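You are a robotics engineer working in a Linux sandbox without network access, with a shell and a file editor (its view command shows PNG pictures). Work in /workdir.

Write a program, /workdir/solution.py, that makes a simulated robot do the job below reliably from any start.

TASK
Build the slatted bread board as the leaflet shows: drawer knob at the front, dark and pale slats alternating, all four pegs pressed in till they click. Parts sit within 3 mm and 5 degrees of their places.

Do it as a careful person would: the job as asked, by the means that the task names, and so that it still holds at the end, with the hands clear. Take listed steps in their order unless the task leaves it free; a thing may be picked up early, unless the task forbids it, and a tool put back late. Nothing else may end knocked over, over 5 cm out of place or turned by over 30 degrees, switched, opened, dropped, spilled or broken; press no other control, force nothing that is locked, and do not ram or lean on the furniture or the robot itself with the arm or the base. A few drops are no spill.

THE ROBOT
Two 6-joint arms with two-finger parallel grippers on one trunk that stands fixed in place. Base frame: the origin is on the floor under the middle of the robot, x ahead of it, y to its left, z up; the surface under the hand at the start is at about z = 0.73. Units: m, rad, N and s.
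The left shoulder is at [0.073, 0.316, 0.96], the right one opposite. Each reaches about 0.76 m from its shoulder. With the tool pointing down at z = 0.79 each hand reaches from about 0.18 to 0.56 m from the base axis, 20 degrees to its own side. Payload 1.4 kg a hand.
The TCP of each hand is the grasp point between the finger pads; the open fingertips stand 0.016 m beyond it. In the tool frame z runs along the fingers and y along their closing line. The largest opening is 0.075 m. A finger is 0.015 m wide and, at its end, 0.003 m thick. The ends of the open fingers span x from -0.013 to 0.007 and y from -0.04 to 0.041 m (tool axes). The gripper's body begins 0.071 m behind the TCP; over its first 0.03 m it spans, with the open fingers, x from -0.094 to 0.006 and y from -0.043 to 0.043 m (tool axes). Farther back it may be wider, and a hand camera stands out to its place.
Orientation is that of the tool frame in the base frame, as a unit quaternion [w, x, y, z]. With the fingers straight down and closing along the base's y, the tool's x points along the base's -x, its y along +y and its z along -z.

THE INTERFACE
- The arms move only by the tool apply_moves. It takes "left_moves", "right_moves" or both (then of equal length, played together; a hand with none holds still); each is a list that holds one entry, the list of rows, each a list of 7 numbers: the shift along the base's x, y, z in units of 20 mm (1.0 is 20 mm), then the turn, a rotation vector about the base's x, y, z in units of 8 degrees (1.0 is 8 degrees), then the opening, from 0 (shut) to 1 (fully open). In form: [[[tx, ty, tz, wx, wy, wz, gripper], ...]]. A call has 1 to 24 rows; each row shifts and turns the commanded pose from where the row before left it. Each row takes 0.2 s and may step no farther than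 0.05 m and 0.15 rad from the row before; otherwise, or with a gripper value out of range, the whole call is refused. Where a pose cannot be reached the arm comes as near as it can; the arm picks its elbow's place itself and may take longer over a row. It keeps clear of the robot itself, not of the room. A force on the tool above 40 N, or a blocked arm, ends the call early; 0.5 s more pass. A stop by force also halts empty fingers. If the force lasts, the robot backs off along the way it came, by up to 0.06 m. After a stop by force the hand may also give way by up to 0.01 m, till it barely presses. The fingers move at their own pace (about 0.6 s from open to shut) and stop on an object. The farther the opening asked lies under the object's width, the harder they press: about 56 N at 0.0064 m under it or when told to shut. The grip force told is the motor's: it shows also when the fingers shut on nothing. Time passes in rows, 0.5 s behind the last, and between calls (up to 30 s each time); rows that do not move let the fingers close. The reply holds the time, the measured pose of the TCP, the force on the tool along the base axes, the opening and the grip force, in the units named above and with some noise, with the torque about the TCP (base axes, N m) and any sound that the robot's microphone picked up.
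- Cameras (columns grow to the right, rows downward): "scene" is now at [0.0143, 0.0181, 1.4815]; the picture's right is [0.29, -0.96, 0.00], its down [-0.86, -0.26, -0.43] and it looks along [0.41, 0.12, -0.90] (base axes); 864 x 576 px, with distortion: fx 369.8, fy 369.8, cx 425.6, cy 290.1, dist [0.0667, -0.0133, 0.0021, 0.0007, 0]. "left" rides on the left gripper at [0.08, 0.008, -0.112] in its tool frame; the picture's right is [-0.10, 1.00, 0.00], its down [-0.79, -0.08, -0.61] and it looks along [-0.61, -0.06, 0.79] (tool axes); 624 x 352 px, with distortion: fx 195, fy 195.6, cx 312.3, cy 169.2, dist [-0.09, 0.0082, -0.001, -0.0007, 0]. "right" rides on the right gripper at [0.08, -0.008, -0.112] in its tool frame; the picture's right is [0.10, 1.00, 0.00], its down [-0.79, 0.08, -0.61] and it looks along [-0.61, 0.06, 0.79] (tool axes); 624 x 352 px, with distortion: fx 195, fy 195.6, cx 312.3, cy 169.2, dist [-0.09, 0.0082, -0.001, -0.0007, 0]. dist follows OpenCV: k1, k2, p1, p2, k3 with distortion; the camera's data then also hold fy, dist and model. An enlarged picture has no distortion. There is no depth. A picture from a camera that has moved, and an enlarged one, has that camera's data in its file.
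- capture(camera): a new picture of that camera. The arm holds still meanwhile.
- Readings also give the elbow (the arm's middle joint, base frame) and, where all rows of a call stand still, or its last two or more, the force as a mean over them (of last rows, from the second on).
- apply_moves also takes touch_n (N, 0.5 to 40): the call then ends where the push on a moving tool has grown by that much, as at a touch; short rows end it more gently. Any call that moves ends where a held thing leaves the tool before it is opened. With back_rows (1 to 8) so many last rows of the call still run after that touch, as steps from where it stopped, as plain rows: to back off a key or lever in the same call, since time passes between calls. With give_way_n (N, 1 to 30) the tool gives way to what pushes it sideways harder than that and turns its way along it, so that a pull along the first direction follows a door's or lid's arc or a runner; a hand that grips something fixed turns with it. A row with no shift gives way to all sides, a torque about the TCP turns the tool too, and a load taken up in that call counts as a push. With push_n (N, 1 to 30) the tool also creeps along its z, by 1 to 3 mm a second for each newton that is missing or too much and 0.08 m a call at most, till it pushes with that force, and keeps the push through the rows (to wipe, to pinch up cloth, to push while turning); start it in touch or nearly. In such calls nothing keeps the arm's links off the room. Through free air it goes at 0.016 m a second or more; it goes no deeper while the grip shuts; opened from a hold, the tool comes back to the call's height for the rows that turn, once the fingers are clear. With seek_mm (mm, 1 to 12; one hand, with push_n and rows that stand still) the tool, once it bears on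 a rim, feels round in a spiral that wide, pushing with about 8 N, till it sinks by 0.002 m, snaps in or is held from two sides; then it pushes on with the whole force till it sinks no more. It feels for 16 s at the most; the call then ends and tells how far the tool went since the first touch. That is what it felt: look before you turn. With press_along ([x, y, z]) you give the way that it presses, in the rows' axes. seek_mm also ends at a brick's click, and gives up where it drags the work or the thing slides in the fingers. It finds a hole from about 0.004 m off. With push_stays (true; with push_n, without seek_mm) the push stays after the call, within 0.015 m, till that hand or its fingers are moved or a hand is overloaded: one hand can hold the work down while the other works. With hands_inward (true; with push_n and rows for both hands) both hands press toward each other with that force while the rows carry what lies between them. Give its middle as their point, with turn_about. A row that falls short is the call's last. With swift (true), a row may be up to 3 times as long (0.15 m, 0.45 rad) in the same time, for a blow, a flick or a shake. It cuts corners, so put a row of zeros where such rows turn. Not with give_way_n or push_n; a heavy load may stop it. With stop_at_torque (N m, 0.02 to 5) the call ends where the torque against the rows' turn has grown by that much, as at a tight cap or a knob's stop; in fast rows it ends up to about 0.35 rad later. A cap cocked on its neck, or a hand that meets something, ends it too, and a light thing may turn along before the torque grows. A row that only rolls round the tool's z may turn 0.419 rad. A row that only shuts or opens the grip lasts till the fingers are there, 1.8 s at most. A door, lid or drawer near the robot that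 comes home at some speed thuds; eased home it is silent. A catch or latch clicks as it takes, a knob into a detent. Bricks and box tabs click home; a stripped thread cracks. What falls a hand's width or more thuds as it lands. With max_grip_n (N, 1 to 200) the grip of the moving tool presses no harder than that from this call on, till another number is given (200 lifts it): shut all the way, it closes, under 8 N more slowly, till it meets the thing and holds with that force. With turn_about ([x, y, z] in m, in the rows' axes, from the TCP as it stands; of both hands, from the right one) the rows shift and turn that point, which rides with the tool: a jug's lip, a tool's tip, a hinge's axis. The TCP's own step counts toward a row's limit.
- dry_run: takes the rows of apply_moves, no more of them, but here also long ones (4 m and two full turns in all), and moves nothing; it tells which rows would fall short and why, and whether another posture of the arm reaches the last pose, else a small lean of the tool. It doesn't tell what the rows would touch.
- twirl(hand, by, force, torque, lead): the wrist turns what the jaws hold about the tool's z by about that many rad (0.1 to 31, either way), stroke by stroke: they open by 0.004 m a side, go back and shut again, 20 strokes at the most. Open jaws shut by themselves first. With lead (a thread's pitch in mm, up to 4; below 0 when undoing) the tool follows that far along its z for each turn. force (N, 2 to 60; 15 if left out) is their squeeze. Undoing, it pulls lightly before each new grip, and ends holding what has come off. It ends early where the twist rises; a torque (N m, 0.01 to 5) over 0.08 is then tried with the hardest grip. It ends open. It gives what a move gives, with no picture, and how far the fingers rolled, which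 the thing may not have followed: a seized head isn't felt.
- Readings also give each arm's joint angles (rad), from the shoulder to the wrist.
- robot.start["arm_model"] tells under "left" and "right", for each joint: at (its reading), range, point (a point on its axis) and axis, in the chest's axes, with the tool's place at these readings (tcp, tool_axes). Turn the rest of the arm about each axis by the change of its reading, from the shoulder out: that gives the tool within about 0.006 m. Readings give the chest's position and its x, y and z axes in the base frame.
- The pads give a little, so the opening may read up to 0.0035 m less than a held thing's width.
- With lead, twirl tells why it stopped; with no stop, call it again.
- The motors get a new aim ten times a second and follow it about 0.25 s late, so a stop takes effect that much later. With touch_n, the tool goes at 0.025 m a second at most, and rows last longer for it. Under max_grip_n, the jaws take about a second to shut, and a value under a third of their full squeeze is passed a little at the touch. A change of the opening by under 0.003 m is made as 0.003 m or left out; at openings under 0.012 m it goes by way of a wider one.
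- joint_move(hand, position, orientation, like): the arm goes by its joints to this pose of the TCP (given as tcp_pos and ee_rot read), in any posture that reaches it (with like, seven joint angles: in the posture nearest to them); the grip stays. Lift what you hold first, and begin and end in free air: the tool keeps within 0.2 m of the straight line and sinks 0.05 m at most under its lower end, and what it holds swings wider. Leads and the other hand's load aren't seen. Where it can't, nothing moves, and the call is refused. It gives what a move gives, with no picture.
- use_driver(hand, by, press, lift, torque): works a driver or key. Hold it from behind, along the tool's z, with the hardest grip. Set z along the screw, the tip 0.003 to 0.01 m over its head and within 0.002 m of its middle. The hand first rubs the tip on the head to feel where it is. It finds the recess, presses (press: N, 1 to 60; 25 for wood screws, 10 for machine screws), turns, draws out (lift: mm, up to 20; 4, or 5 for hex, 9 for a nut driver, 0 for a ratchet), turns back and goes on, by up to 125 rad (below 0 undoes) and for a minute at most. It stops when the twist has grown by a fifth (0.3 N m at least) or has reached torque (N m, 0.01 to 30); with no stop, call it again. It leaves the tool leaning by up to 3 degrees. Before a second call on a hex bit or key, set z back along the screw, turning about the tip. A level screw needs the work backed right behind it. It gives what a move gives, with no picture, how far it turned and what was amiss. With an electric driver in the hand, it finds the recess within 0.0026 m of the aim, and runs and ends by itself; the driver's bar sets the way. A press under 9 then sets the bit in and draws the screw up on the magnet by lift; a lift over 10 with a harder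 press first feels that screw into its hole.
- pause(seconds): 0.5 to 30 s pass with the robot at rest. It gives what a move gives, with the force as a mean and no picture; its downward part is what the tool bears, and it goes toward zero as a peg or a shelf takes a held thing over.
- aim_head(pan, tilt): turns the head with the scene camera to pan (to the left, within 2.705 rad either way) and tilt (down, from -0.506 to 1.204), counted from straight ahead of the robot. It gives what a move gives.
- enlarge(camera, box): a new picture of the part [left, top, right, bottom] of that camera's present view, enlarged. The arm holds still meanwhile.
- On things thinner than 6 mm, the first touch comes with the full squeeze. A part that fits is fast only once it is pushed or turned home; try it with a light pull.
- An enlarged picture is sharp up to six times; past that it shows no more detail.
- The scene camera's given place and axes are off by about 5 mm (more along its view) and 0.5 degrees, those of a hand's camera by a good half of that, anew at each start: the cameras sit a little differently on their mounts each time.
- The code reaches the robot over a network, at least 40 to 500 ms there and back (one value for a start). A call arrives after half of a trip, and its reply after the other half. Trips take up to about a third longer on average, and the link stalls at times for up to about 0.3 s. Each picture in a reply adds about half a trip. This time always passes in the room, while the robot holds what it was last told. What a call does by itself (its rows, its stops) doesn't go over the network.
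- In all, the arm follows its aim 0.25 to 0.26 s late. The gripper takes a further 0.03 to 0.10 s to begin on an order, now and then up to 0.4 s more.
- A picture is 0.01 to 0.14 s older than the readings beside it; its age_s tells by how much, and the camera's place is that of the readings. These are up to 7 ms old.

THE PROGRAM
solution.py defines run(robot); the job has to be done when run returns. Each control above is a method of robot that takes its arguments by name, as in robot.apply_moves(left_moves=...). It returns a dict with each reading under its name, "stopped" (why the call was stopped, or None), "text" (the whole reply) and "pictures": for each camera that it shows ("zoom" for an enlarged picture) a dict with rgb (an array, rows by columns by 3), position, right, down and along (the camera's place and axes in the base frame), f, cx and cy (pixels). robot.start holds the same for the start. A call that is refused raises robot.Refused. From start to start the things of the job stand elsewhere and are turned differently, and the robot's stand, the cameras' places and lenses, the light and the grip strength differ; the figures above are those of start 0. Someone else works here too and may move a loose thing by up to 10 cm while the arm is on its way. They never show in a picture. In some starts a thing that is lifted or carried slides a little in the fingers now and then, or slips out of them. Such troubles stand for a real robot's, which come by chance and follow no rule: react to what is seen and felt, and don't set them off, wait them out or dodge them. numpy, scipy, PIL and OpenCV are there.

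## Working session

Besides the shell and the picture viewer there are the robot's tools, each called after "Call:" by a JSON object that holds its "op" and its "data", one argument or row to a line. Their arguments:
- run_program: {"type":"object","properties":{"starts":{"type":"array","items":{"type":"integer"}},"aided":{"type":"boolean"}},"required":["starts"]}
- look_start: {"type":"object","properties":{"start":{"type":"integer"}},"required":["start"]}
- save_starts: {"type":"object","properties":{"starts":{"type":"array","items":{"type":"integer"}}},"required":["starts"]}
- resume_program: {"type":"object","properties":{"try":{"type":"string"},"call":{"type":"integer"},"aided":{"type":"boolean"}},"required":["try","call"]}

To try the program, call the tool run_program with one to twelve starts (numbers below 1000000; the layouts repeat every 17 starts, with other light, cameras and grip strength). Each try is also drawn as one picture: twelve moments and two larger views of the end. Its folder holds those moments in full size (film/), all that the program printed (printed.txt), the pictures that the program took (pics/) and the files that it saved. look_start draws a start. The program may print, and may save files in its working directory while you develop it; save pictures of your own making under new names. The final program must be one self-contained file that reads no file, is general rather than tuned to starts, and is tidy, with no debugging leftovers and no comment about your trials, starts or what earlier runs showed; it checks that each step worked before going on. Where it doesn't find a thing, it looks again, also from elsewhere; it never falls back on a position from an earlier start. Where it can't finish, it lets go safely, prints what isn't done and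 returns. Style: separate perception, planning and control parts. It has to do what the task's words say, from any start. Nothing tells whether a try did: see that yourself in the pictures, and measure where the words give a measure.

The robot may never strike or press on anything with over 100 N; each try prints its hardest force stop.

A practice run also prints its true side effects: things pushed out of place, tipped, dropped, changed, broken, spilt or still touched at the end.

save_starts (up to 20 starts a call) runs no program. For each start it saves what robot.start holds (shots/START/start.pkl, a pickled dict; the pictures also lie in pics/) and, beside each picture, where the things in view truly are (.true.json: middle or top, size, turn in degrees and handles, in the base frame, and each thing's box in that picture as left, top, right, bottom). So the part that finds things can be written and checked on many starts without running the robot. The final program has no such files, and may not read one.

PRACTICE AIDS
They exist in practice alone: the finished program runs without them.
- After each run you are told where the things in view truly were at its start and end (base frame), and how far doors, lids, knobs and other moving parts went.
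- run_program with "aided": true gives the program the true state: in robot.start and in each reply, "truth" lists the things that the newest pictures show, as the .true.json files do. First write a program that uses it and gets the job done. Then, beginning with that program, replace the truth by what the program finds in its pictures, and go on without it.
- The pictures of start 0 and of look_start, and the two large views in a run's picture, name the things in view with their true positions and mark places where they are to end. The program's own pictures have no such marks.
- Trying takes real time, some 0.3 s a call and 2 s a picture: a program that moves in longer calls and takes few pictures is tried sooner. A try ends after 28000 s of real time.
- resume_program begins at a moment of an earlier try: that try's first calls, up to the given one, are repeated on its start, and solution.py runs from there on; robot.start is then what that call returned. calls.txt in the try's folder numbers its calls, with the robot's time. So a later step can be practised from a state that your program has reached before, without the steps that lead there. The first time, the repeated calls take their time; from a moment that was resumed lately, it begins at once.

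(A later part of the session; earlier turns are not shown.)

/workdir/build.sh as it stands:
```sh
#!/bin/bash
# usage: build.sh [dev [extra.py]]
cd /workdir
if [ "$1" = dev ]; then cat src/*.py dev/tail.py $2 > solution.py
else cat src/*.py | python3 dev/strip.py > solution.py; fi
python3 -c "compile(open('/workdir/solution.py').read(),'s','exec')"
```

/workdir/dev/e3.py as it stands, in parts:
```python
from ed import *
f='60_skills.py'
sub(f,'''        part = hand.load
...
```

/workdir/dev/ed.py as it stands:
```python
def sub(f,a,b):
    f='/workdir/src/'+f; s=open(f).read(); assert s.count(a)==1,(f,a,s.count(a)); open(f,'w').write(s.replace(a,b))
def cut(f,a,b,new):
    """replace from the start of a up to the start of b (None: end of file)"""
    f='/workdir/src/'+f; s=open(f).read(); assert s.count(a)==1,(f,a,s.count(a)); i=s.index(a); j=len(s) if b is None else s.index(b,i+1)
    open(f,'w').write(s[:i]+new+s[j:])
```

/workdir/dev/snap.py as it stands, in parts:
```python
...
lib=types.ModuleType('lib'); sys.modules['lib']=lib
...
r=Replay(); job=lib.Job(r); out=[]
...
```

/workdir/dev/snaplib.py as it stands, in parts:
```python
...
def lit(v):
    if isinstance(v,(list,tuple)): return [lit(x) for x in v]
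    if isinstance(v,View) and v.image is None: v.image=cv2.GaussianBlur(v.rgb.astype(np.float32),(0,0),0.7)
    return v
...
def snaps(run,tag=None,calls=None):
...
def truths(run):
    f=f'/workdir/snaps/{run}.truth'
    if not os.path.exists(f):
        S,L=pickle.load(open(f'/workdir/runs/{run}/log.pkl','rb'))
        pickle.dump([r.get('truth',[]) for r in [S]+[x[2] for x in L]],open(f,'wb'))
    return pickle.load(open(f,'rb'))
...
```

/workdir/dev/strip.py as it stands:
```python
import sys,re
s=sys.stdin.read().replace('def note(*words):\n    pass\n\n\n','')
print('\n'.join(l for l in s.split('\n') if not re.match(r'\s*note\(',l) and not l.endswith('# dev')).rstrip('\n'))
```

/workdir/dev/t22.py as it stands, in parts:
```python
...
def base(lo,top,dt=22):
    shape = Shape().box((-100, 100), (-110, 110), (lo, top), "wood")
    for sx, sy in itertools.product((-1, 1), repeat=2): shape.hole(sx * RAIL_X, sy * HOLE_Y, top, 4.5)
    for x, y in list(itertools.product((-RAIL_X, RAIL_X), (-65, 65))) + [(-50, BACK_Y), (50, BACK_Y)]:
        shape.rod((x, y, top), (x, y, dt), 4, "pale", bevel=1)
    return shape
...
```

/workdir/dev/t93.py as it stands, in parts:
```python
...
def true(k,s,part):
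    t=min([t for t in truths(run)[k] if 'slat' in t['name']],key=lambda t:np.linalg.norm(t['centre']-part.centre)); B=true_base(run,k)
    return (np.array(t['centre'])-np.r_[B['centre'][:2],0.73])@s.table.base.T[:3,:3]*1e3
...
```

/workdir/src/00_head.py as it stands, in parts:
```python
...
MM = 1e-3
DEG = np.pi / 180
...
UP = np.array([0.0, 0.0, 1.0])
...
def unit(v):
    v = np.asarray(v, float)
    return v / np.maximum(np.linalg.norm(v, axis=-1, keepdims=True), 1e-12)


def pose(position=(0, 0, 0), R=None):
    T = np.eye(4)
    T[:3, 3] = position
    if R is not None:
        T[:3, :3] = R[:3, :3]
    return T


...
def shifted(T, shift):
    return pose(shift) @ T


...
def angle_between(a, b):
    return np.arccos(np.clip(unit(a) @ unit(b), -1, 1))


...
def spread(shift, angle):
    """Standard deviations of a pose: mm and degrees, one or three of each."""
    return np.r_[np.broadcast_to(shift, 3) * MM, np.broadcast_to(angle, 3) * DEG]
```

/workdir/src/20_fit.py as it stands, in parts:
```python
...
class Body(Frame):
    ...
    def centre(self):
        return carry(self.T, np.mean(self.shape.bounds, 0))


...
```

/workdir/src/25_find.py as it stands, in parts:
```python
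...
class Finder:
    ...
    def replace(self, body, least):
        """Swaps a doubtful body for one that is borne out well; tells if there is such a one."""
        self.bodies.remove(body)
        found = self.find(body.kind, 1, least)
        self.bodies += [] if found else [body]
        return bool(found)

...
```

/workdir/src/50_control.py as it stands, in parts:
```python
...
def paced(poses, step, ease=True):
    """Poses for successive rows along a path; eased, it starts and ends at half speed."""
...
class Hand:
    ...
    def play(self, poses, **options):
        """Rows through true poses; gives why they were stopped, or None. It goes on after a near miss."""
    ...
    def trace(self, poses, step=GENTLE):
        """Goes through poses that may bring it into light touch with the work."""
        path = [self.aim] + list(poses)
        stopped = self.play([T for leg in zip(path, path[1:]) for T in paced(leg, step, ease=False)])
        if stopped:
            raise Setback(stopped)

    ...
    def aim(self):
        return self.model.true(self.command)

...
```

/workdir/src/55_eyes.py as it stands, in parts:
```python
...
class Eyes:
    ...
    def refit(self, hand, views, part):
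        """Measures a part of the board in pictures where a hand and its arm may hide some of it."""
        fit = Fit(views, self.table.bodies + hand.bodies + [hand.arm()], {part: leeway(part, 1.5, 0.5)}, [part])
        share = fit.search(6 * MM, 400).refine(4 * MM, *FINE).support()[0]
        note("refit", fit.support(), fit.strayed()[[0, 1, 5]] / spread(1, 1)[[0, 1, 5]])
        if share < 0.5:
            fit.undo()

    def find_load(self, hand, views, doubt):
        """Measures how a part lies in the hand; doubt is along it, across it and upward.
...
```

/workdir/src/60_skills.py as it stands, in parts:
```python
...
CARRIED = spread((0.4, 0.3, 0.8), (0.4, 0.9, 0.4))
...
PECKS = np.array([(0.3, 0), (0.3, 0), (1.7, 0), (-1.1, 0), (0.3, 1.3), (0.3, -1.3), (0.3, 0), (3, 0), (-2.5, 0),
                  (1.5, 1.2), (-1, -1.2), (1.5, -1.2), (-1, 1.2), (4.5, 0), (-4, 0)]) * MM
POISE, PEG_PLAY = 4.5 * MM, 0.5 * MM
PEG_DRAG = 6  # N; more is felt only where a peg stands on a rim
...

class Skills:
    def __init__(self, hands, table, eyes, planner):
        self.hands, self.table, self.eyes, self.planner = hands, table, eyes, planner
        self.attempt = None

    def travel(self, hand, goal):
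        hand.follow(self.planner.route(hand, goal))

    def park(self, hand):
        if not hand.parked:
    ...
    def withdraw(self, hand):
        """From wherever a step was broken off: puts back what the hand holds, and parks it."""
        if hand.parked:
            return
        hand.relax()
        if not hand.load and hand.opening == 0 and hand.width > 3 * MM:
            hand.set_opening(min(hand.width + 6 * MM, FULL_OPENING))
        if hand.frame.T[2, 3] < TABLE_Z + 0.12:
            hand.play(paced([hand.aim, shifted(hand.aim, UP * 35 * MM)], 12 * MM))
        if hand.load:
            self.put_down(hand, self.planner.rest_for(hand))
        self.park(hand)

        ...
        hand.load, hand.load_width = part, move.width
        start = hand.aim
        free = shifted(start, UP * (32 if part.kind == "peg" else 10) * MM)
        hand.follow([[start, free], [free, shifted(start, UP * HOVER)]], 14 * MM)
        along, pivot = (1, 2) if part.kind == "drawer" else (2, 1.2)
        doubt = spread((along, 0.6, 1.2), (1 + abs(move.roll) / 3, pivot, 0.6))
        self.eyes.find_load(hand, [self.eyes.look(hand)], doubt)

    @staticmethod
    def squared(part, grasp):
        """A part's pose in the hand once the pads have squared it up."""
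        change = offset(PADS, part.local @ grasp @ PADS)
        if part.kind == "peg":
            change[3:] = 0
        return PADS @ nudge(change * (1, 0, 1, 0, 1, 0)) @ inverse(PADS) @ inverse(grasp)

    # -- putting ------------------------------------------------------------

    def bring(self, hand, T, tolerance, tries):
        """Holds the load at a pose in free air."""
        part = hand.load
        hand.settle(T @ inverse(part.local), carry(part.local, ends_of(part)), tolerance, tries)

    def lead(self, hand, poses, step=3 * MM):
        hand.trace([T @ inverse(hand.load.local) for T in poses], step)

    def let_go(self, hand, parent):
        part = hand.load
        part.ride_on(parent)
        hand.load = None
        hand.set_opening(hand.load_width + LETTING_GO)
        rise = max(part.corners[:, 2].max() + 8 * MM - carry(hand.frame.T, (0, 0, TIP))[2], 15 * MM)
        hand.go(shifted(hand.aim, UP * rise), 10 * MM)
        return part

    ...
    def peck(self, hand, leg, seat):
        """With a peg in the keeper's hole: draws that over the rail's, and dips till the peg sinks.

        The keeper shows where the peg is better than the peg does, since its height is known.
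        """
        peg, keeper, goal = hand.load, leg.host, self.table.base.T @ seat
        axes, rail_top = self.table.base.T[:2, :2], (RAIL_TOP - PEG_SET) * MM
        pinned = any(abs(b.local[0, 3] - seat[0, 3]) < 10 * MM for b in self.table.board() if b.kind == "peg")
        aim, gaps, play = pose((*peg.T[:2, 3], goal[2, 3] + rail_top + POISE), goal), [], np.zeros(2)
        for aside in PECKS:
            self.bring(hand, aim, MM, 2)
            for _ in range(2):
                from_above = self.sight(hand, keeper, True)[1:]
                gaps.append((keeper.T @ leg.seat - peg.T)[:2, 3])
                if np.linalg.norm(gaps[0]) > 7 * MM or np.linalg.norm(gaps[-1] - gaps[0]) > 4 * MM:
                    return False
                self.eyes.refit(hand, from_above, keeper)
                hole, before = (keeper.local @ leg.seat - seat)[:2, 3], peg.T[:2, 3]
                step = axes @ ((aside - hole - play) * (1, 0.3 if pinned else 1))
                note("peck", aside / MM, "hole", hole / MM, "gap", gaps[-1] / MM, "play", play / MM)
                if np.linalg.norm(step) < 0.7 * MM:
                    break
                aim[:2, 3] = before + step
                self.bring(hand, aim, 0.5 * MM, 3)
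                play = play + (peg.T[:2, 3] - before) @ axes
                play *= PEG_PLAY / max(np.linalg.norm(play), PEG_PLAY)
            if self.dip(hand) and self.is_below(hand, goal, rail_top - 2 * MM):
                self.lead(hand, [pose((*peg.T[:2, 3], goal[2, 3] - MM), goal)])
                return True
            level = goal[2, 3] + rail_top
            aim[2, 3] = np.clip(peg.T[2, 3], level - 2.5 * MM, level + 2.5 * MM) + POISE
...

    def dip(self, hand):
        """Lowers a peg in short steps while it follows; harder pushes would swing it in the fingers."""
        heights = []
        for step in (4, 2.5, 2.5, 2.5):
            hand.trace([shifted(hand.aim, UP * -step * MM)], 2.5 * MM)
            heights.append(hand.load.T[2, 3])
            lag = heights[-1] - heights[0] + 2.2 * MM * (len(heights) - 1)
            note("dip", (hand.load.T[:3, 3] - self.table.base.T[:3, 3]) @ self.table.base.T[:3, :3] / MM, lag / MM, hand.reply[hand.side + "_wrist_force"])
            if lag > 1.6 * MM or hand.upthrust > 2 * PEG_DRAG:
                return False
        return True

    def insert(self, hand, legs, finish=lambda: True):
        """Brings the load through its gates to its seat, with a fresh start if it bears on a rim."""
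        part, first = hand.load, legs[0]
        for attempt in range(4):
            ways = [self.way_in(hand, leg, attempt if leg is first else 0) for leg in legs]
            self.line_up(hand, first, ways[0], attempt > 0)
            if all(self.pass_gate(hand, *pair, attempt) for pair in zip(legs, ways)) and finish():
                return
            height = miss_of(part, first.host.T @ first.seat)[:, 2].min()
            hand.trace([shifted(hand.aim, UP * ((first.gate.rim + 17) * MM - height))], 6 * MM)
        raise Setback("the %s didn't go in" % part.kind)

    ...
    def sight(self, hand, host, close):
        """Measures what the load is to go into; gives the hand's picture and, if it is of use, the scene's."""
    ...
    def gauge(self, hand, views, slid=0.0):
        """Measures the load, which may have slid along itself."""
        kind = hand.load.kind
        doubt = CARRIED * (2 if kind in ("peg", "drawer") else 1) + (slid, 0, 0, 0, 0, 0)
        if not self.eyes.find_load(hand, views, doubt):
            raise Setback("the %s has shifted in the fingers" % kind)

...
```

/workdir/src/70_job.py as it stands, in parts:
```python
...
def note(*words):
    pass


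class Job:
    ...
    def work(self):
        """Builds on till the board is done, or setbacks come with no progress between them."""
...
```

```bash
cd /workdir/dev && cat snap.py snaplib.py lib.py; ls ../tmp | head -50
```

```text
# snapshots of the whole job just before chosen methods of a logged run (replayed with the run's own code)
import os,sys,pickle,copy,types
os.environ.setdefault('OMP_NUM_THREADS','1'); os.environ.setdefault('OPENBLAS_NUM_THREADS','1')
run=sys.argv[1]
src=open(f'/workdir/runs/{run}/solution.py').read()
body,tail=src.split('# ======================= development only')
lib=types.ModuleType('lib'); sys.modules['lib']=lib
exec(compile(body,'run','exec'),lib.__dict__)
for line in tail.split('\n'):
    if line.startswith(('PATIENCE','del STEPS')): exec(line,lib.__dict__)
class Stop(BaseException): pass
class Replay:
    Refused=KeyError
    def __init__(s): s.start,s.L=pickle.load(open(f'/workdir/runs/{run}/log.pkl','rb')); s.k=0
    def __getattr__(s,name):
        if name.startswith('__'): raise AttributeError(name)
        def call(**kw):
            if s.k>=min(len(s.L),int(os.environ.get("MAXK",9999))): raise Stop()
            n,_,r=s.L[s.k]; s.k+=1
            if n!=name: print('diverged at',s.k,n,name); raise Stop()
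            return r
        return call
    def __deepcopy__(s,memo): return None
lib.Shape.__deepcopy__=lambda s,memo:s
def view_copy(s,memo):
    v=lib.View.__new__(lib.View); v.__dict__.update(s.__dict__); v.frame=copy.deepcopy(s.frame,memo); v.image=None; return v
lib.View.__deepcopy__=view_copy
def hand_copy(s,memo):
    v=lib.Hand.__new__(lib.Hand); memo[id(s)]=v
    for k,x in s.__dict__.items(): v.__dict__[k]=x if k=='lens' else None if k in('robot','reply') else copy.deepcopy(x,memo)
    return v
lib.Hand.__deepcopy__=hand_copy
r=Replay(); job=lib.Job(r); out=[]
def hook(cls,name):
    f=getattr(cls,name)
    def g(self,*a,**k):
        e=job.eyes
        out.append((r.k,name,copy.deepcopy(dict(table=job.table,hands=job.hands,tiles=e.tiles,scene=e.scene,done=job.done,checked=job.checked,args=a,kw=k,view=getattr(job,'last',None)))))
        return f(self,*a,**k)
    setattr(cls,name,g)
pic=lib.Hand.picture
def picture(s,*a,**k): job.last=pic(s,*a,**k); return job.last
lib.Hand.picture=picture
for cls,names in ((lib.Eyes,'find_part find_load find_depth survey follow_board mind_neighbours'),(lib.Planner,'goal_for move_for route'),(lib.Skills,'way_in pass_gate is_below grip let_go')):
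    for n in names.split():
        if hasattr(cls,n): hook(cls,n)
try:
    if not job.work(): job.give_up()
except Stop: pass
pickle.dump(out,open(f'/workdir/snaps/{run}.pkl','wb')); print(run,len(out),r.k,len(r.L))
from lib import *
import lib,copy,functools
Shape.__deepcopy__=lambda s,memo:s
class Old:
    def __new__(cls,*a): o=object.__new__(cls); o.t=a; return o
class U(pickle.Unpickler):
    def find_class(s,m,n):
        if m=='lib': return lib.__dict__.get(n,Old)
        return super().find_class(m,n)
def lit(v):
    if isinstance(v,(list,tuple)): return [lit(x) for x in v]
    if isinstance(v,View) and v.image is None: v.image=cv2.GaussianBlur(v.rgb.astype(np.float32),(0,0),0.7)
    return v
class Snap: pass
def snaps(run,tag=None,calls=None):
    for k,name,d in U(open(f'/workdir/snaps/{run}.pkl','rb')).load():
        if (tag and name not in tag.split()) or (calls and k not in calls): continue
        s=Snap(); s.__dict__.update(d); s.k,s.tag,s.run=k,name,run
        for v in [s.view,*s.args,*s.tiles]: lit(v)
        for b in s.table.bodies:
            if b.kind in SHAPES: b.shape=SHAPES[b.kind]
        s.eyes=Eyes(None,s.hands,s.table); s.eyes.tiles,s.eyes.scene=s.tiles,s.scene
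        s.planner=Planner(s.hands,s.table); s.skills=Skills(s.hands,s.table,s.eyes,s.planner)
        yield s
def snap(run,tag,k): return next(snaps(run,tag,[k]))
def say(*w): print('  ',*[np.round(x,2) if isinstance(x,(float,np.ndarray,tuple)) else x for x in w])
def label(im,t): cv2.putText(im,t,(5,18),0,0.5,(0,0,0),3); cv2.putText(im,t,(5,18),0,0.5,(0,255,255),1); return im
R10=['010_start%d'%s for s in (1,3,6,7,8,9,11,14,15,16)]
R11=['011_start%d'%s for s in (17,18,19,21,22,23,25,29,30,31,33)]
NAME={v:k for k,v in KIND.items()}
@functools.lru_cache(2)
def truths(run):
    f=f'/workdir/snaps/{run}.truth'
    if not os.path.exists(f):
        S,L=pickle.load(open(f'/workdir/runs/{run}/log.pkl','rb'))
        pickle.dump([r.get('truth',[]) for r in [S]+[x[2] for x in L]],open(f,'wb'))
    return pickle.load(open(f,'rb'))
def true_base(run,k):
    T=truths(run)
    for j in sorted(range(len(T)),key=lambda j:(j>k)*1000+abs(j-k)):
        for t in T[j]:
            if 'base' in t['name']: return t
def true_centre(s,part):
    """true centre of the like thing nearest to part, in the model's room frame (anchored on the base)"""
    B=true_base(s.run,s.k); b=s.table.base.T
    yaw=yaw_of(b); dy=(B['yaw']*DEG-yaw+np.pi/2)%np.pi-np.pi/2
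    dy=0 if abs(dy)<1.2*DEG else dy
    M=flat_pose(*b[:2,3],TABLE_Z,-dy)@inverse(flat_pose(*B['centre'][:2],TABLE_Z,0))
    c=[(carry(M,t['centre']),t) for t in truths(s.run)[s.k] if t['name']==NAME[part.kind]]
    return min(c,key=lambda x:np.linalg.norm(x[0]-part.centre),default=(None,None))
def error(s,part):
    c,t=true_centre(s,part)
    if c is None: return None
    R=part.T[:3,:3] if part.kind!='peg' else np.eye(3)
    return np.r_[(part.centre-c)@R/MM,np.degrees(np.arccos(np.clip(part.T[2,2],-1,1)))-t['tilt']]
import glob,os,pickle,json,time,sys
os.environ.setdefault('OMP_NUM_THREADS','1'); os.environ.setdefault('OPENBLAS_NUM_THREADS','1')
for _f in sorted(glob.glob('/workdir/src/*.py')): exec(compile(open(_f).read(),_f,'exec'))
np.set_printoptions(precision=2,suppress=True,linewidth=170)
def draw(fit,k=0,sc=2):
    e=fit.edges[k]; im=cv2.resize(e.view.rgb[:,:,::-1],None,fx=sc,fy=sc,interpolation=cv2.INTER_CUBIC)
    d,w=e.peaks(); mv=e.linearise([])[0]
    ok=((np.abs(d-mv[:,None])<2.2*e.noise[:,None])&(w>0.3)).any(1)
    for uv,o in zip(e.uv+mv[:,None]*e.normal,ok):
        cv2.circle(im,tuple(np.round(((uv+0.5)*sc-0.5)*8).astype(int)),10,(0,255,0) if o else (255,0,255),-1,cv2.LINE_AA,3)
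    return im
def grid(ims,nc):
    h=max(i.shape[0] for i in ims); w=max(i.shape[1] for i in ims)
    ims=[np.pad(i,((0,h-i.shape[0]),(0,w-i.shape[1]),(0,0))) for i in ims]
    while len(ims)%nc: ims.append(np.zeros_like(ims[0]))
    return np.vstack([np.hstack(ims[i:i+nc]) for i in range(0,len(ims),nc)])
KIND={'bread board base':'base','notched rail':'rail','back rail':'back','crumb drawer':'drawer','dark slat':'dark','pale slat':'pale','keeper strip':'keeper','locking peg':'peg'}
def truth_bodies(truth):
    out=[]
    for t in truth:
        k=KIND[t['name']]
        if t['tilt']>1: continue
        a=t['yaw']*DEG+(np.pi/2 if k in('back','dark','pale') else 0)
        T=flat_pose(t['centre'][0],t['centre'][1],t['foot_top_z'][0],a)
        if k=='drawer': T=T@pose((0,0.0195,0))
        out.append(Body(k,T))
    return out
def six(v): return np.r_[v[:3]*1e3,v[3:]/DEG]
def undist(p):
    K=np.array([[p['f'],0,p['cx']],[0,p['fy'],p['cy']],[0,0,1]]); K2=K.copy(); K2[1,1]=p['f']
    return dict(p,rgb=cv2.undistort(p['rgb'],K,np.array(p['dist'],float),None,K2))
def survey_tiles(tiles,verbose=True):
    cam=Frame(camera_pose(tiles[0])); views=[View(p,cam) for p in tiles]
    area=(0.15,-0.56),(0.72,0.70); B=[]; F=Finder(PlanView(views,*area),B); t=time.time()
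    F.find('mat',2,0.35); F.find('base',1,0.45)
    free={cam:spread(5,0.5)}; free.update({b:leeway(b,5,2) for b in B})
    f=Fit(views,B,free).refine(5*MM,3*MM,1.9*MM)
    F.plan=PlanView(views,*area); F.find_kit()
    free={cam:spread(5,0.5)}; free.update({b:leeway(b,5,2) for b in B})
    f=Fit(views,B,free).refine(3*MM,1.9*MM)
    if verbose:
        print('time',time.time()-t,F.plan.mat_hue,six(f.strayed()[:6]))
        for b in B: print(b.kind,b.centre*1e3,round(yaw_of(b.T)/DEG,1),round(angle_between(b.T[:3,2],UP)/DEG,1),np.round(f.support([b]),2))
    return cam,views,B,f
def compare(B,truth):
    out=[]
    for t in truth:
        c=[b for b in B if b.kind==KIND[t['name']]]
        if not c: out.append((t['name'],None)); continue
        b=min(c,key=lambda b:np.linalg.norm(b.centre-t['centre'])); out.append((t['name'],(b.centre-t['centre'])*1e3))
    return out
def wire(view,bodies,sc=2,im=None,col=(0,255,255)):
    if im is None: im=cv2.resize(view.rgb[:,:,::-1],None,fx=sc,fy=sc,interpolation=cv2.INTER_CUBIC)
    for b in bodies:
        pts,_=outline_points(view,b,3)
        if not len(pts): continue
        W=carry(b.T,pts); ok=view.shows(W); uv,d=view.project(W[ok])
        if not len(uv): continue
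        met=cast(view.frame.T[:3,3],view.rays(uv),bodies)[0]
        for p in uv[met>d-0.002]: cv2.circle(im,tuple(np.round(((p+0.5)*sc-0.5)*8).astype(int)),5,col,-1,cv2.LINE_AA,3)
    return im
a.png
a.txt
b.png
b.txt
cal10.pkl
cal11.pkl
cal13.pkl
cal4.pkl
drawer.pkl
looks.pkl
m1.txt
m2.txt
map10.pkl
map11.pkl
map13.pkl
map4.pkl
o0
o1
o1.txt
o2.txt
ov.py
ov0.png
ov1.png
ov2.png
s1.log
s1.txt
s2.log
s2.txt
snap011.log
snap105.txt
snap69.txt
snap74.txt
snap76.txt
snap81.txt
snap84.txt
state.pkl
tile.py
views.pkl
```

```bash
cd /workdir/dev && python3 - <<'EOF'
s=open('snap.py').read()
a=s.index("for cls,names in"); b=s.index("try:\n    if not job.work()")
s=s[:a]+'''sight=lib.Skills.sight
def hooked(self,hand,host,close):
    views=sight(self,hand,host,close)
    if sys._getframe(1).f_code.co_name=='peck':
        e=job.eyes; out.append((r.k,'peck',copy.deepcopy(dict(table=job.table,hands=job.hands,tiles=[],scene=e.scene,args=(hand,host,views),kw={},view=None))))
    return views
lib.Skills.sight=hooked
'''+s[b:].replace("{run}.pkl","{run}p.pkl")
open('snapp.py','w').write(s)
EOF
(python3 snapp.py 017_start131; python3 snapp.py 017_start130) > ../tmp/a.txt 2>&1 &
(MAXK=650 python3 snapp.py 018_start152; python3 snapp.py 017_start134) > ../tmp/b.txt 2>&1 ; wait; cat ../tmp/a.txt ../tmp/b.txt
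```

```text
017_start131 18 721 721
017_start130 7 618 618
018_start152 14 650 701
017_start134 8 735 735
```

```bash
cd /workdir/dev && cat > t113.py <<'EOF'
from snaplib import *
for run in ('017_start131','018_start152','017_start130','017_start134'):
    T=truths(run)
    for s in snaps(run+'p'):
        hand,keeper,views=s.args; peg=hand.load; lit(views)
        ts=[t for t in T[s.k] if t['name']=='locking peg' and np.linalg.norm(np.array(t['centre'])[:2]-peg.centre[:2])<0.03]
        keep=peg.local.copy(); out=[]
        closing=hand.frame.T[:3,1]; along=unit(np.cross(closing,UP))
        lean=lambda: np.degrees(np.arcsin(peg.T[:3,2]@along))
        l0=lean(); tip=peg.T[:3,3]
        for doubt in (spread((0.5,0.3,0.5),(0.3,5,0.3)),spread((1,0.4,1.0),(0.3,5,0.3)),CARRIED*2):
            peg.local=keep.copy(); notes=[]
            lib.note=lambda *w: notes.append(w[1])
            s.eyes.find_load(hand,views,doubt)
            d=(peg.T[:3,3]-tip)/MM
            out.append('%5.1f (%4.1f %4.1f) %s'%(lean(),d@along,d[2],np.round(notes,2)))
        print(run[-3:],s.k,'true t%s'%(ts[0]['tilt'] if ts else '?'),'was %.1f'%l0,' | '.join(out))
EOF
python3 t113.py
```

```text
131 433 true t0 was -0.1  -0.9 ( 0.9 -0.1) [0.81] |  -0.8 ( 0.9 -0.2) [0.84] |  -0.5 ( 0.7 -0.2) [0.81]
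131 436 true t0 was -0.0  -1.5 ( 1.4 -0.0) [0.84] |  -1.0 ( 1.1 -0.1) [0.84] |  -0.5 ( 0.8 -0.2) [0.83]
131 465 true t? was -0.3  -1.0 ( 0.8  0.0) [0.81] |   0.7 (-0.6 -0.1) [0.86] |  -0.3 ( 0.2 -0.1) [0.8]
131 470 true t? was -0.1  -2.2 ( 2.2  0.1) [0.8] |  -1.7 ( 1.8 -0.1) [0.81] |  -0.1 ( 0.3 -0.1) [0.81]
131 502 true t? was -0.8  -2.0 ( 1.3 -0.0) [0.75] |  -1.9 ( 1.2 -0.1) [0.77] |  -1.8 ( 1.2 -0.1) [0.76]
131 506 true t? was -0.3   0.2 (-0.8 -0.2) [0.79] |   0.8 (-2.0 -0.3) [0.75] |   0.2 (-1.0 -0.3) [0.79]
131 551 true t9 was -0.0   6.9 (-6.4  0.0) [0.83] |   7.2 (-6.5  0.1) [0.86] |   6.5 (-6.1 -0.1) [0.81]
131 556 true t9 was -0.2   9.1 (-9.0  0.2) [0.88] |   9.3 (-9.1  0.1) [0.89] |   9.3 (-9.1  0.0) [0.6 0.9]
131 565 true t9 was 0.2   9.4 (-8.7  0.2) [0.87] |   9.6 (-8.7  0.2) [0.86] |   5.7 (-5.1 -0.2) [0.69 0.86]
131 573 true t9 was -0.1   6.8 (-6.1  0.1) [0.84] |   9.6 (-8.6  0.2) [0.85] |   9.6 (-8.7  0.1) [0.58 0.85]
131 578 true t9 was -0.1   7.0 (-6.7  0.0) [0.86] |   7.3 (-6.8 -0.0) [0.86] |   9.7 (-9.2  0.1) [0.59 0.89]
131 587 true t9 was -0.2   7.1 (-6.9  0.0) [0.84] |   9.7 (-9.3  0.1) [0.9] |   9.7 (-9.3  0.0) [0.6 0.9]
131 590 true t9 was -0.1   8.9 (-8.3  0.1) [0.82] |   9.4 (-8.5  0.2) [0.85] |   9.4 (-8.5  0.1) [0.54 0.85]
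131 599 true t9 was -0.0   8.9 (-8.3  0.1) [0.8] |   9.6 (-8.5  0.2) [0.84] |   9.6 (-8.6  0.2) [0.57 0.85]
131 604 true t9 was -0.0   9.8 (-9.4  0.2) [0.87] |  10.0 (-9.6  0.2) [0.88] |  10.0 (-9.6  0.1) [0.59 0.9 ]
131 613 true t9 was -0.1   6.9 (-6.1 -0.0) [0.79] |   7.4 (-6.2  0.1) [0.84] |   7.4 (-6.3  0.1) [0.62 0.84]
131 621 true t9 was 0.0   9.9 (-9.6  0.3) [0.82] |  10.0 (-9.6  0.2) [0.83] |  10.2 (-9.7  0.1) [0.56 0.86]
131 638 true t1 was -0.4   0.0 (-0.7  0.2) [0.78] |  -0.9 ( 0.1  0.5) [0.86] |  -0.8 ( 0.1  0.5) [0.85]
152 468 true t1 was 0.5   0.4 ( 0.7  0.2) [0.75] |   1.0 ( 0.5  0.1) [0.73] |   0.7 ( 0.6  0.2) [0.75]
152 473 true t1 was 0.2   1.7 (-1.7  0.1) [0.87] |   1.5 (-1.6  0.1) [0.87] |   1.2 (-1.4  0.1) [0.85]
152 522 true t2 was -0.1  -3.0 ( 3.0  0.4) [0.85] |  -3.5 ( 3.7  0.5) [0.85] |  -0.8 ( 0.9  0.1) [0.83]
152 527 true t2 was -0.2  -3.0 ( 2.9  0.3) [0.85] |  -3.0 ( 3.1  0.3) [0.85] |  -0.8 ( 0.8  0.0) [0.83]
152 534 true t1 was 0.1  -2.9 ( 3.1  0.4) [0.85] |  -3.1 ( 3.5  0.4) [0.83] |  -0.5 ( 0.8 -0.0) [0.81]
152 538 true t1 was 0.1  -3.1 ( 3.3  0.3) [0.82] |  -3.3 ( 3.7  0.4) [0.84] |  -0.3 ( 0.5 -0.2) [0.84]
152 584 true t? was 0.2  -0.2 ( 0.4  0.1) [0.83] |  -0.9 ( 1.2  0.2) [0.83] |   0.1 ( 0.2  0.1) [0.83]
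152 588 true t? was 0.1  -1.2 ( 1.3  0.3) [0.83] |  -1.6 ( 1.8  0.3) [0.83] |  -0.2 ( 0.5  0.2) [0.86]
152 597 true t? was -0.4   1.3 (-1.6 -0.0) [0.78] |   0.6 (-0.9  0.1) [0.79] |  -0.4 ( 0.1  0.2) [0.78]
152 602 true t? was -0.0   0.8 (-0.7  0.1) [0.78] |   0.3 (-0.1  0.2) [0.78] |  -0.1 ( 0.2  0.3) [0.8]
152 612 true t? was -0.4   3.3 (-3.6 -0.0) [0.86] |   3.1 (-3.6 -0.1) [0.86] |  -0.5 ( 0.1 -0.8) [0.88]
152 617 true t? was 0.2   4.2 (-3.9 -0.0) [0.85] |   4.1 (-3.9 -0.1) [0.85] |   0.9 (-0.7  0.1) [0.77]
152 632 true t? was -0.7   0.7 (-1.4 -0.1) [0.88] |   0.7 (-1.5 -0.1) [0.9] |  -0.5 (-0.3  0.0) [0.88]
152 637 true t? was 0.0   1.9 (-1.9 -0.0) [0.83] |   1.9 (-1.9 -0.1) [0.85] |   0.3 (-0.3  0.1) [0.83]
130 410 true t1 was 0.1   2.4 (-2.5  0.2) [0.81] |   1.9 (-2.4  0.5) [0.84] |   1.7 (-2.2  0.5) [0.84]
130 413 true t1 was 0.0   2.4 (-2.6  0.2) [0.81] |   2.0 (-2.4  0.4) [0.85] |   1.5 (-2.1  0.5) [0.85]
130 443 true t0 was -0.1  -0.4 ( 0.4 -0.0) [0.85] |  -0.2 ( 0.4 -0.2) [0.88] |  -0.6 ( 0.7 -0.1) [0.86]
130 447 true t0 was -0.0   2.6 (-2.7  0.0) [0.82] |   2.1 (-2.4  0.2) [0.8] |   1.4 (-1.9  0.2) [0.82]
130 481 true t? was -0.2  -0.1 (-0.2 -0.1) [0.82] |   0.2 (-0.0 -0.4) [0.85] |   0.2 (-0.3 -0.2) [0.82]
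130 525 true t? was 0.1   1.4 (-1.3 -0.0) [0.8] |   1.3 (-1.0  0.0) [0.81] |  -0.1 ( 0.3  0.2) [0.83]
130 528 true t? was 0.1   1.7 (-1.6 -0.0) [0.81] |   1.5 (-1.3 -0.0) [0.83] |  -0.1 ( 0.3  0.2) [0.82]
134 507 true t1 was -0.4  -0.9 ( 0.4  0.0) [0.8] |  -1.6 ( 0.7  0.2) [0.83] |  -1.0 ( 0.3  0.1) [0.8]
134 512 true t1 was -0.3   1.2 (-1.8  0.0) [0.83] |   0.8 (-1.7  0.3) [0.79] |   0.8 (-1.8  0.4) [0.83]
134 545 true t? was -0.1   1.1 (-1.2  0.1) [0.77] |   0.5 (-0.5  0.1) [0.77] |  -0.0 ( 0.0  0.2) [0.76]
134 550 true t? was -0.2  -0.3 ( 0.2  0.5) [0.85] |  -1.8 ( 1.9  0.7) [0.87] |  -0.5 ( 0.4  0.5) [0.8]
134 597 true t1 was -0.2  -2.1 ( 2.0  0.3) [0.87] |  -2.4 ( 2.6  0.3) [0.84] |  -0.8 ( 0.8  0.1) [0.85]
134 602 true t1 was 0.2  -1.0 ( 1.3  0.2) [0.87] |  -1.4 ( 1.9  0.2) [0.83] |  -0.2 ( 0.7  0.1) [0.85]
134 647 true t? was 0.0   4.1 (-4.4 -0.1) [0.79] |   4.4 (-4.8 -0.1) [0.81] |   2.3 (-2.8  0.1) [0.8]
134 652 true t? was 0.0   4.6 (-4.7 -0.2) [0.8] |   4.6 (-4.6 -0.2) [0.8] |   2.5 (-2.6 -0.0) [0.77]
```

```bash
cd /workdir/dev && cat >> t111.py <<'EOF'
for c in (0.4,0.5,0.7):
    m=[max(l+c*np.linalg.norm((p-d['p'][0])[:2]) for p,l in zip(d['p'],d['lag'])) for d in ok]
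    print(c,np.sort(m)[-10:])
EOF
python3 t111.py 015 016 017 018 | tail -3; cat ed.py
```

```text
0.4 [1.2 1.2 1.2 1.3 1.3 1.4 1.5 1.6 1.6 1.8]
0.5 [1.2 1.3 1.3 1.3 1.4 1.5 1.6 1.6 1.6 2. ]
0.7 [1.4 1.5 1.5 1.6 1.6 1.6 1.7 1.7 1.8 2.2]
def sub(f,a,b):
    f='/workdir/src/'+f; s=open(f).read(); assert s.count(a)==1,(f,a,s.count(a)); open(f,'w').write(s.replace(a,b))
def cut(f,a,b,new):
    """replace from the start of a up to the start of b (None: end of file)"""
    f='/workdir/src/'+f; s=open(f).read(); assert s.count(a)==1,(f,a,s.count(a)); i=s.index(a); j=len(s) if b is None else s.index(b,i+1)
    open(f,'w').write(s[:i]+new+s[j:])
```

```bash
cd /workdir/dev && cat > _e.py <<'EOF'
from ed import *
f='60_skills.py'
cut(f,"        aim, gaps, play = pose(","                aim[:2, 3] = before + step",'''        aim, play = pose((*peg.T[:2, 3], goal[2, 3] + rail_top + POISE), goal), np.zeros(2)
        for number, aside in enumerate(PECKS):
            self.bring(hand, aim, MM, 2)
            for again in (False, True):
                views = self.sight(hand, keeper, True)
                if (number and not again) or self.off_hole(peg, leg) > 5.5 * MM:
                    self.gauge(hand, views)
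                if self.off_hole(peg, leg) > 7 * MM:
                    return False
                self.eyes.refit(hand, views[1:], keeper)
                hole, before = (keeper.local @ leg.seat - seat)[:2, 3], peg.T[:2, 3]
                miss = aside - hole - play
                step = axes @ (miss - pinned * np.clip(miss, -MM, MM) * (0, 0.7))
                note("peck", aside / MM, "hole", hole / MM, "gap", (keeper.T @ leg.seat - peg.T)[:2, 3] / MM, "play", play / MM)
                if np.linalg.norm(step) < 0.7 * MM and angle_between(peg.T[:3, 2], UP) < 2 * DEG:
                    break
''')
cut(f,"    def dip(self, hand):","    def insert(",'''    @staticmethod
    def off_hole(peg, leg):
        """How far from the keeper's hole a peg's tip seems to be; it shows that the peg has swung."""
        return np.linalg.norm((leg.host.T @ leg.seat - peg.T)[:2, 3])

    def dip(self, hand):
        """Lowers a peg in short steps while it follows; harder pushes would swing it in the fingers."""
        tips = []
        for step in (4, 2.5, 2.5, 2.5):
            hand.trace([shifted(hand.aim, UP * -step * MM)], 2.5 * MM)
            tips.append(hand.load.T[:3, 3])
            moved = tips[-1] - tips[0]
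            lag, skid = moved[2] + 2.2 * MM * (len(tips) - 1), np.linalg.norm(moved[:2])
            note("dip", (hand.load.T[:3, 3] - self.table.base.T[:3, 3]) @ self.table.base.T[:3, :3] / MM, lag / MM, hand.reply[hand.side + "_wrist_force"])
            if lag + max(skid - 0.6 * MM, 0) / 2 > 1.6 * MM or hand.upthrust > 2 * PEG_DRAG:
                return False
        return True

''')
sub(f,'''            hand.trace([shifted(hand.aim, UP * ((first.gate.rim + 17) * MM - height))], 6 * MM)
''','''            hand.trace(way_out(hand, (first.gate.rim + 17) * MM - height), 6 * MM)
''')
sub(f,'''            hand.play(paced([hand.aim, shifted(hand.aim, UP * 35 * MM)], 12 * MM))
''','''            hand.play(paced([hand.aim, *way_out(hand, 35 * MM)], 6 * MM if hand.load else 12 * MM))
''')
sub(f,'''class Skills:
''','''def way_out(hand, rise):
    """Tool poses that back off upward. A peg is stirred, or friction would lift the loose keeper with it."""
    turns = np.arange(1, 13) if hand.load and hand.load.kind == "peg" else ()
    stirring = [shifted(hand.aim, np.array([4.5 * np.cos(a), 4.5 * np.sin(a), a]) * MM) for a in turns]
    return stirring + [shifted(hand.aim, UP * rise)]


class Skills:
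''')
EOF
python3 _e.py && cd .. && sed -n '/def peck/,/def dip/p' src/60_skills.py && cat dev/t94.py | head -40
```

```text
    def peck(self, hand, leg, seat):
        """With a peg in the keeper's hole: draws that over the rail's, and dips till the peg sinks.

        The keeper shows where the peg is better than the peg does, since its height is known.
        """
        peg, keeper, goal = hand.load, leg.host, self.table.base.T @ seat
        axes, rail_top = self.table.base.T[:2, :2], (RAIL_TOP - PEG_SET) * MM
        pinned = any(abs(b.local[0, 3] - seat[0, 3]) < 10 * MM for b in self.table.board() if b.kind == "peg")
        aim, play = pose((*peg.T[:2, 3], goal[2, 3] + rail_top + POISE), goal), np.zeros(2)
        for number, aside in enumerate(PECKS):
            self.bring(hand, aim, MM, 2)
            for again in (False, True):
                views = self.sight(hand, keeper, True)
                if (number and not again) or self.off_hole(peg, leg) > 5.5 * MM:
                    self.gauge(hand, views)
                if self.off_hole(peg, leg) > 7 * MM:
                    return False
                self.eyes.refit(hand, views[1:], keeper)
                hole, before = (keeper.local @ leg.seat - seat)[:2, 3], peg.T[:2, 3]
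                miss = aside - hole - play
                step = axes @ (miss - pinned * np.clip(miss, -MM, MM) * (0, 0.7))
                note("peck", aside / MM, "hole", hole / MM, "gap", (keeper.T @ leg.seat - peg.T)[:2, 3] / MM, "play", play / MM)
                if np.linalg.norm(step) < 0.7 * MM and angle_between(peg.T[:3, 2], UP) < 2 * DEG:
                    break
                aim[:2, 3] = before + step
                self.bring(hand, aim, 0.5 * MM, 3)
                play = play + (peg.T[:2, 3] - before) @ axes
                play *= PEG_PLAY / max(np.linalg.norm(play), PEG_PLAY)
            if self.dip(hand) and self.is_below(hand, goal, rail_top - 2 * MM):
                self.lead(hand, [pose((*peg.T[:2, 3], goal[2, 3] - MM), goal)])
                return True
            level = goal[2, 3] + rail_top
            aim[2, 3] = np.clip(peg.T[2, 3], level - 2.5 * MM, level + 2.5 * MM) + POISE
        return False

    @staticmethod
    def off_hole(peg, leg):
        """How far from the keeper's hole a peg's tip seems to be; it shows that the peg has swung."""
        return np.linalg.norm((leg.host.T @ leg.seat - peg.T)[:2, 3])

    def dip(self, hand):
from mock import *
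import lib
old=Skills.way_in
def way_in(self,hand,leg,attempt):
    part=hand.load
    if part.kind in('dark','pale') and attempt==0:
        goal=leg.host.T@leg.seat; grasp=inverse(part.local); out=[]
        for a in (0,1):
            way=old(self,hand,leg,a)
            room=hand.model.room(goal@np.array([shifted(way[0],UP*HOLD_OFF),*way])@grasp).min()
            out.append('%+.1f %.2f %s'%((goal@way[0]@grasp)[0,2],room,'' if self.planner.clear(goal@way[len(way)//3]@grasp,hand.load_width,[part]) else 'HIT'))
        print('   ',hand.side[0],int(leg.seat[1,3]*1e3),'|',out[0],'|',out[1] if out[1]!=out[0] else '',end=';')
    return old(self,hand,leg,attempt)
Skills.way_in=way_in
for r in sys.argv[2:]: mock(r,float(sys.argv[1]),False)
```

```bash
cd /workdir/dev && cat > _e.py <<'EOF'
from ed import *
f='60_skills.py'
cut(f,"def way_out(","class Skills:",'''def way_out(hand, rise):
    """Tool poses that back off upward. An upright peg is stirred, or friction may lift the keeper with it."""
    part, start = hand.load, hand.model.true(hand.reading)
    if not (part and part.kind == "peg" and part.T[2, 2] > 0.9):
        return [shifted(hand.aim, UP * rise)]
    stirring = [shifted(start, np.array([4.5 * np.cos(a), 4.5 * np.sin(a), a + 1]) * MM) for a in range(12)]
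    return [start, *stirring, shifted(start, UP * rise)]


''')
EOF
python3 _e.py && cat mock.py | head -80 && cat t100.py | head -40
```

```text
# Kinematic dry run of the job's logic: perfect arms, no pictures.
from t16 import *
import lib,random
class Fake:
    Refused=KeyError
    def __init__(s,job,fail): s.job=job; s.t=0; s.calls=0; s.worst=[]; s.fail=fail
    def apply_moves(s,**kw):
        s.calls+=1
        for h in s.job.hands:
            rows=kw.get(h.side+'_moves')
            if not rows: continue
            T=h.reading.copy(); room=9; gap=9
            for r in rows[0]:
                assert np.linalg.norm(r[:3])*0.02<=0.05 and np.linalg.norm(r[3:6])*8*DEG<=0.15 and 0<=r[6]<=1,r
                T=pose(T[:3,3]+np.array(r[:3])*0.02,rotation(np.array(r[3:6])*8*DEG)@T[:3,:3]); s.t+=0.2
                room=min(room,float(h.model.room(h.model.true(T))))
                if h.opening>0 or h.load: gap=min(gap,s.job.planner.gap(carry(h.model.true(T),gripper_points(h.load_width if h.load else h.opening)[0]),0,[h.load]))
            s.t+=0.8
            if room<-0.015 or gap<-1*MM: print('    ! room %.3f gap %.1f'%(room,gap/MM),[f.name for f in traceback.extract_stack()[-8:-1]])
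            w=h.opening if h.opening>0 else s.job.width
            v=rotvec(T); a=np.linalg.norm(v)
            return {h.side+'_tcp_pos':T[:3,3],h.side+'_ee_rot':np.r_[np.cos(a/2),unit(v)*np.sin(a/2)],h.side+'_width':w,h.side+'_elbow':[0.1,0,1.2],'stopped':None,'text':'','heard':'snap',h.side+'_wrist_force':[0,0,0]}
import traceback
def mock(run,fail=0.0,verbose=True):
    job=load_map(run); rb=Fake(job,fail); job.width=0; job.robot=rb
    for h in job.hands:
        h.robot=rb; h.calibrated=True; h.command=h.reading
    e=job.eyes
    def look(*a,**k): rb.t+=0.7
    e.look=look; e.find_part=lambda *a:True; e.mind_neighbours=e.survey=e.search=lambda *a:None; e.find_load=lambda *a:True; e.second_view=lambda h:[]; job.table.bound()
    e.refit=lambda *a:None; e.find_depth=lambda *a:0.9; e.view_table=lambda **k:True; e.stray_of=e.support_for=lambda p:0.9
    g=job.skills.grip
    def grip(m): job.width=m.width; g(m)
    job.skills.grip=grip
    ib=job.skills.is_below
    job.skills.is_below=lambda *a: ib(*a) and random.random()>=fail
    lib.note=lambda *w: print(' ',round(rb.t),*[round(x,1) if isinstance(x,float) else x for x in w]) if w[0] in ('SETBACK','SLIDE') or (verbose and w[0] in ('MOVE','DRAG')) else None
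    t=time.time(); ok=job.work(); print(run,ok,'sim',round(rb.t),'calls',rb.calls,'cpu',round(time.time()-t))
    if not ok: job.give_up()
if __name__=='__main__':
    for r in sys.argv[2:]: mock(r,float(sys.argv[1]),len(sys.argv)==3)
from mock import *
import lib
old=Skills.way_in
def way_in(self,hand,leg,attempt):
    part=hand.load
    if part.kind in('drawer',) and attempt==0 and leg.gate.rim:
        goal=leg.host.T@leg.seat; grasp=inverse(part.local); out=[]
        for a in (0,1):
            way=old(self,hand,leg,a)
            tools=goal@np.array([shifted(way[0],UP*HOLD_OFF),*way])@grasp
            room=hand.model.room(tools).min()
            out.append('roll %.1f room %.2f %s'%(rotvec(way[0])[0]/DEG,room,[int(self.planner.clear(T,hand.load_width,[part])) for T in tools]))
        print('   ',hand.side[0],'|',out[0],'|',out[1])
        if 'v' in os.environ.get('V',''):
            way=old(self,hand,leg,0)
            for w in way: print(carry(leg.seat@w,np.array([(-74.5,-115.5,0),(74.5,-115.5,0),(-74.4,93,0),(74.4,93,0)])*MM).ravel()/MM)
    return old(self,hand,leg,attempt)
Skills.way_in=way_in
del STEPS[3:]
Job.build0=Job.build
Skills.press=lambda *a:True
for r in sys.argv[2:]: mock(r,float(sys.argv[1]),False)
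```

```bash
cd /workdir/dev && (time python3 mock.py 0.3 012_start36 012_start36 2>&1 | tail -20) ; cat > x4.py <<'EOF'


_peck, _forced = Skills.peck, []


def _forced_peck(self, hand, leg, seat):
    if seat[0, 3] > 0 and seat[1, 3] < 0 and not _forced:
        _forced.append(1)
        sign = 1 if int(_CLOCK[0] * 10) % 2 else -1
        self.bring(hand, shifted(hand.load.T, self.table.base.T[:3, 1] * 4 * MM * sign), 0.5 * MM, 3)
        note("FORCED", sign)
        return False
    return _peck(self, hand, leg, seat)


Skills.peck = _forced_peck
EOF
cd .. && ./build.sh dev dev/x4.py && cp -r src bak/src_019
```

```text
012_start36 True sim 841 calls 343 cpu 27
012_start36 True sim 819 calls 337 cpu 22
real	1m14.431s
user	1m13.764s
sys	0m0.851s
```

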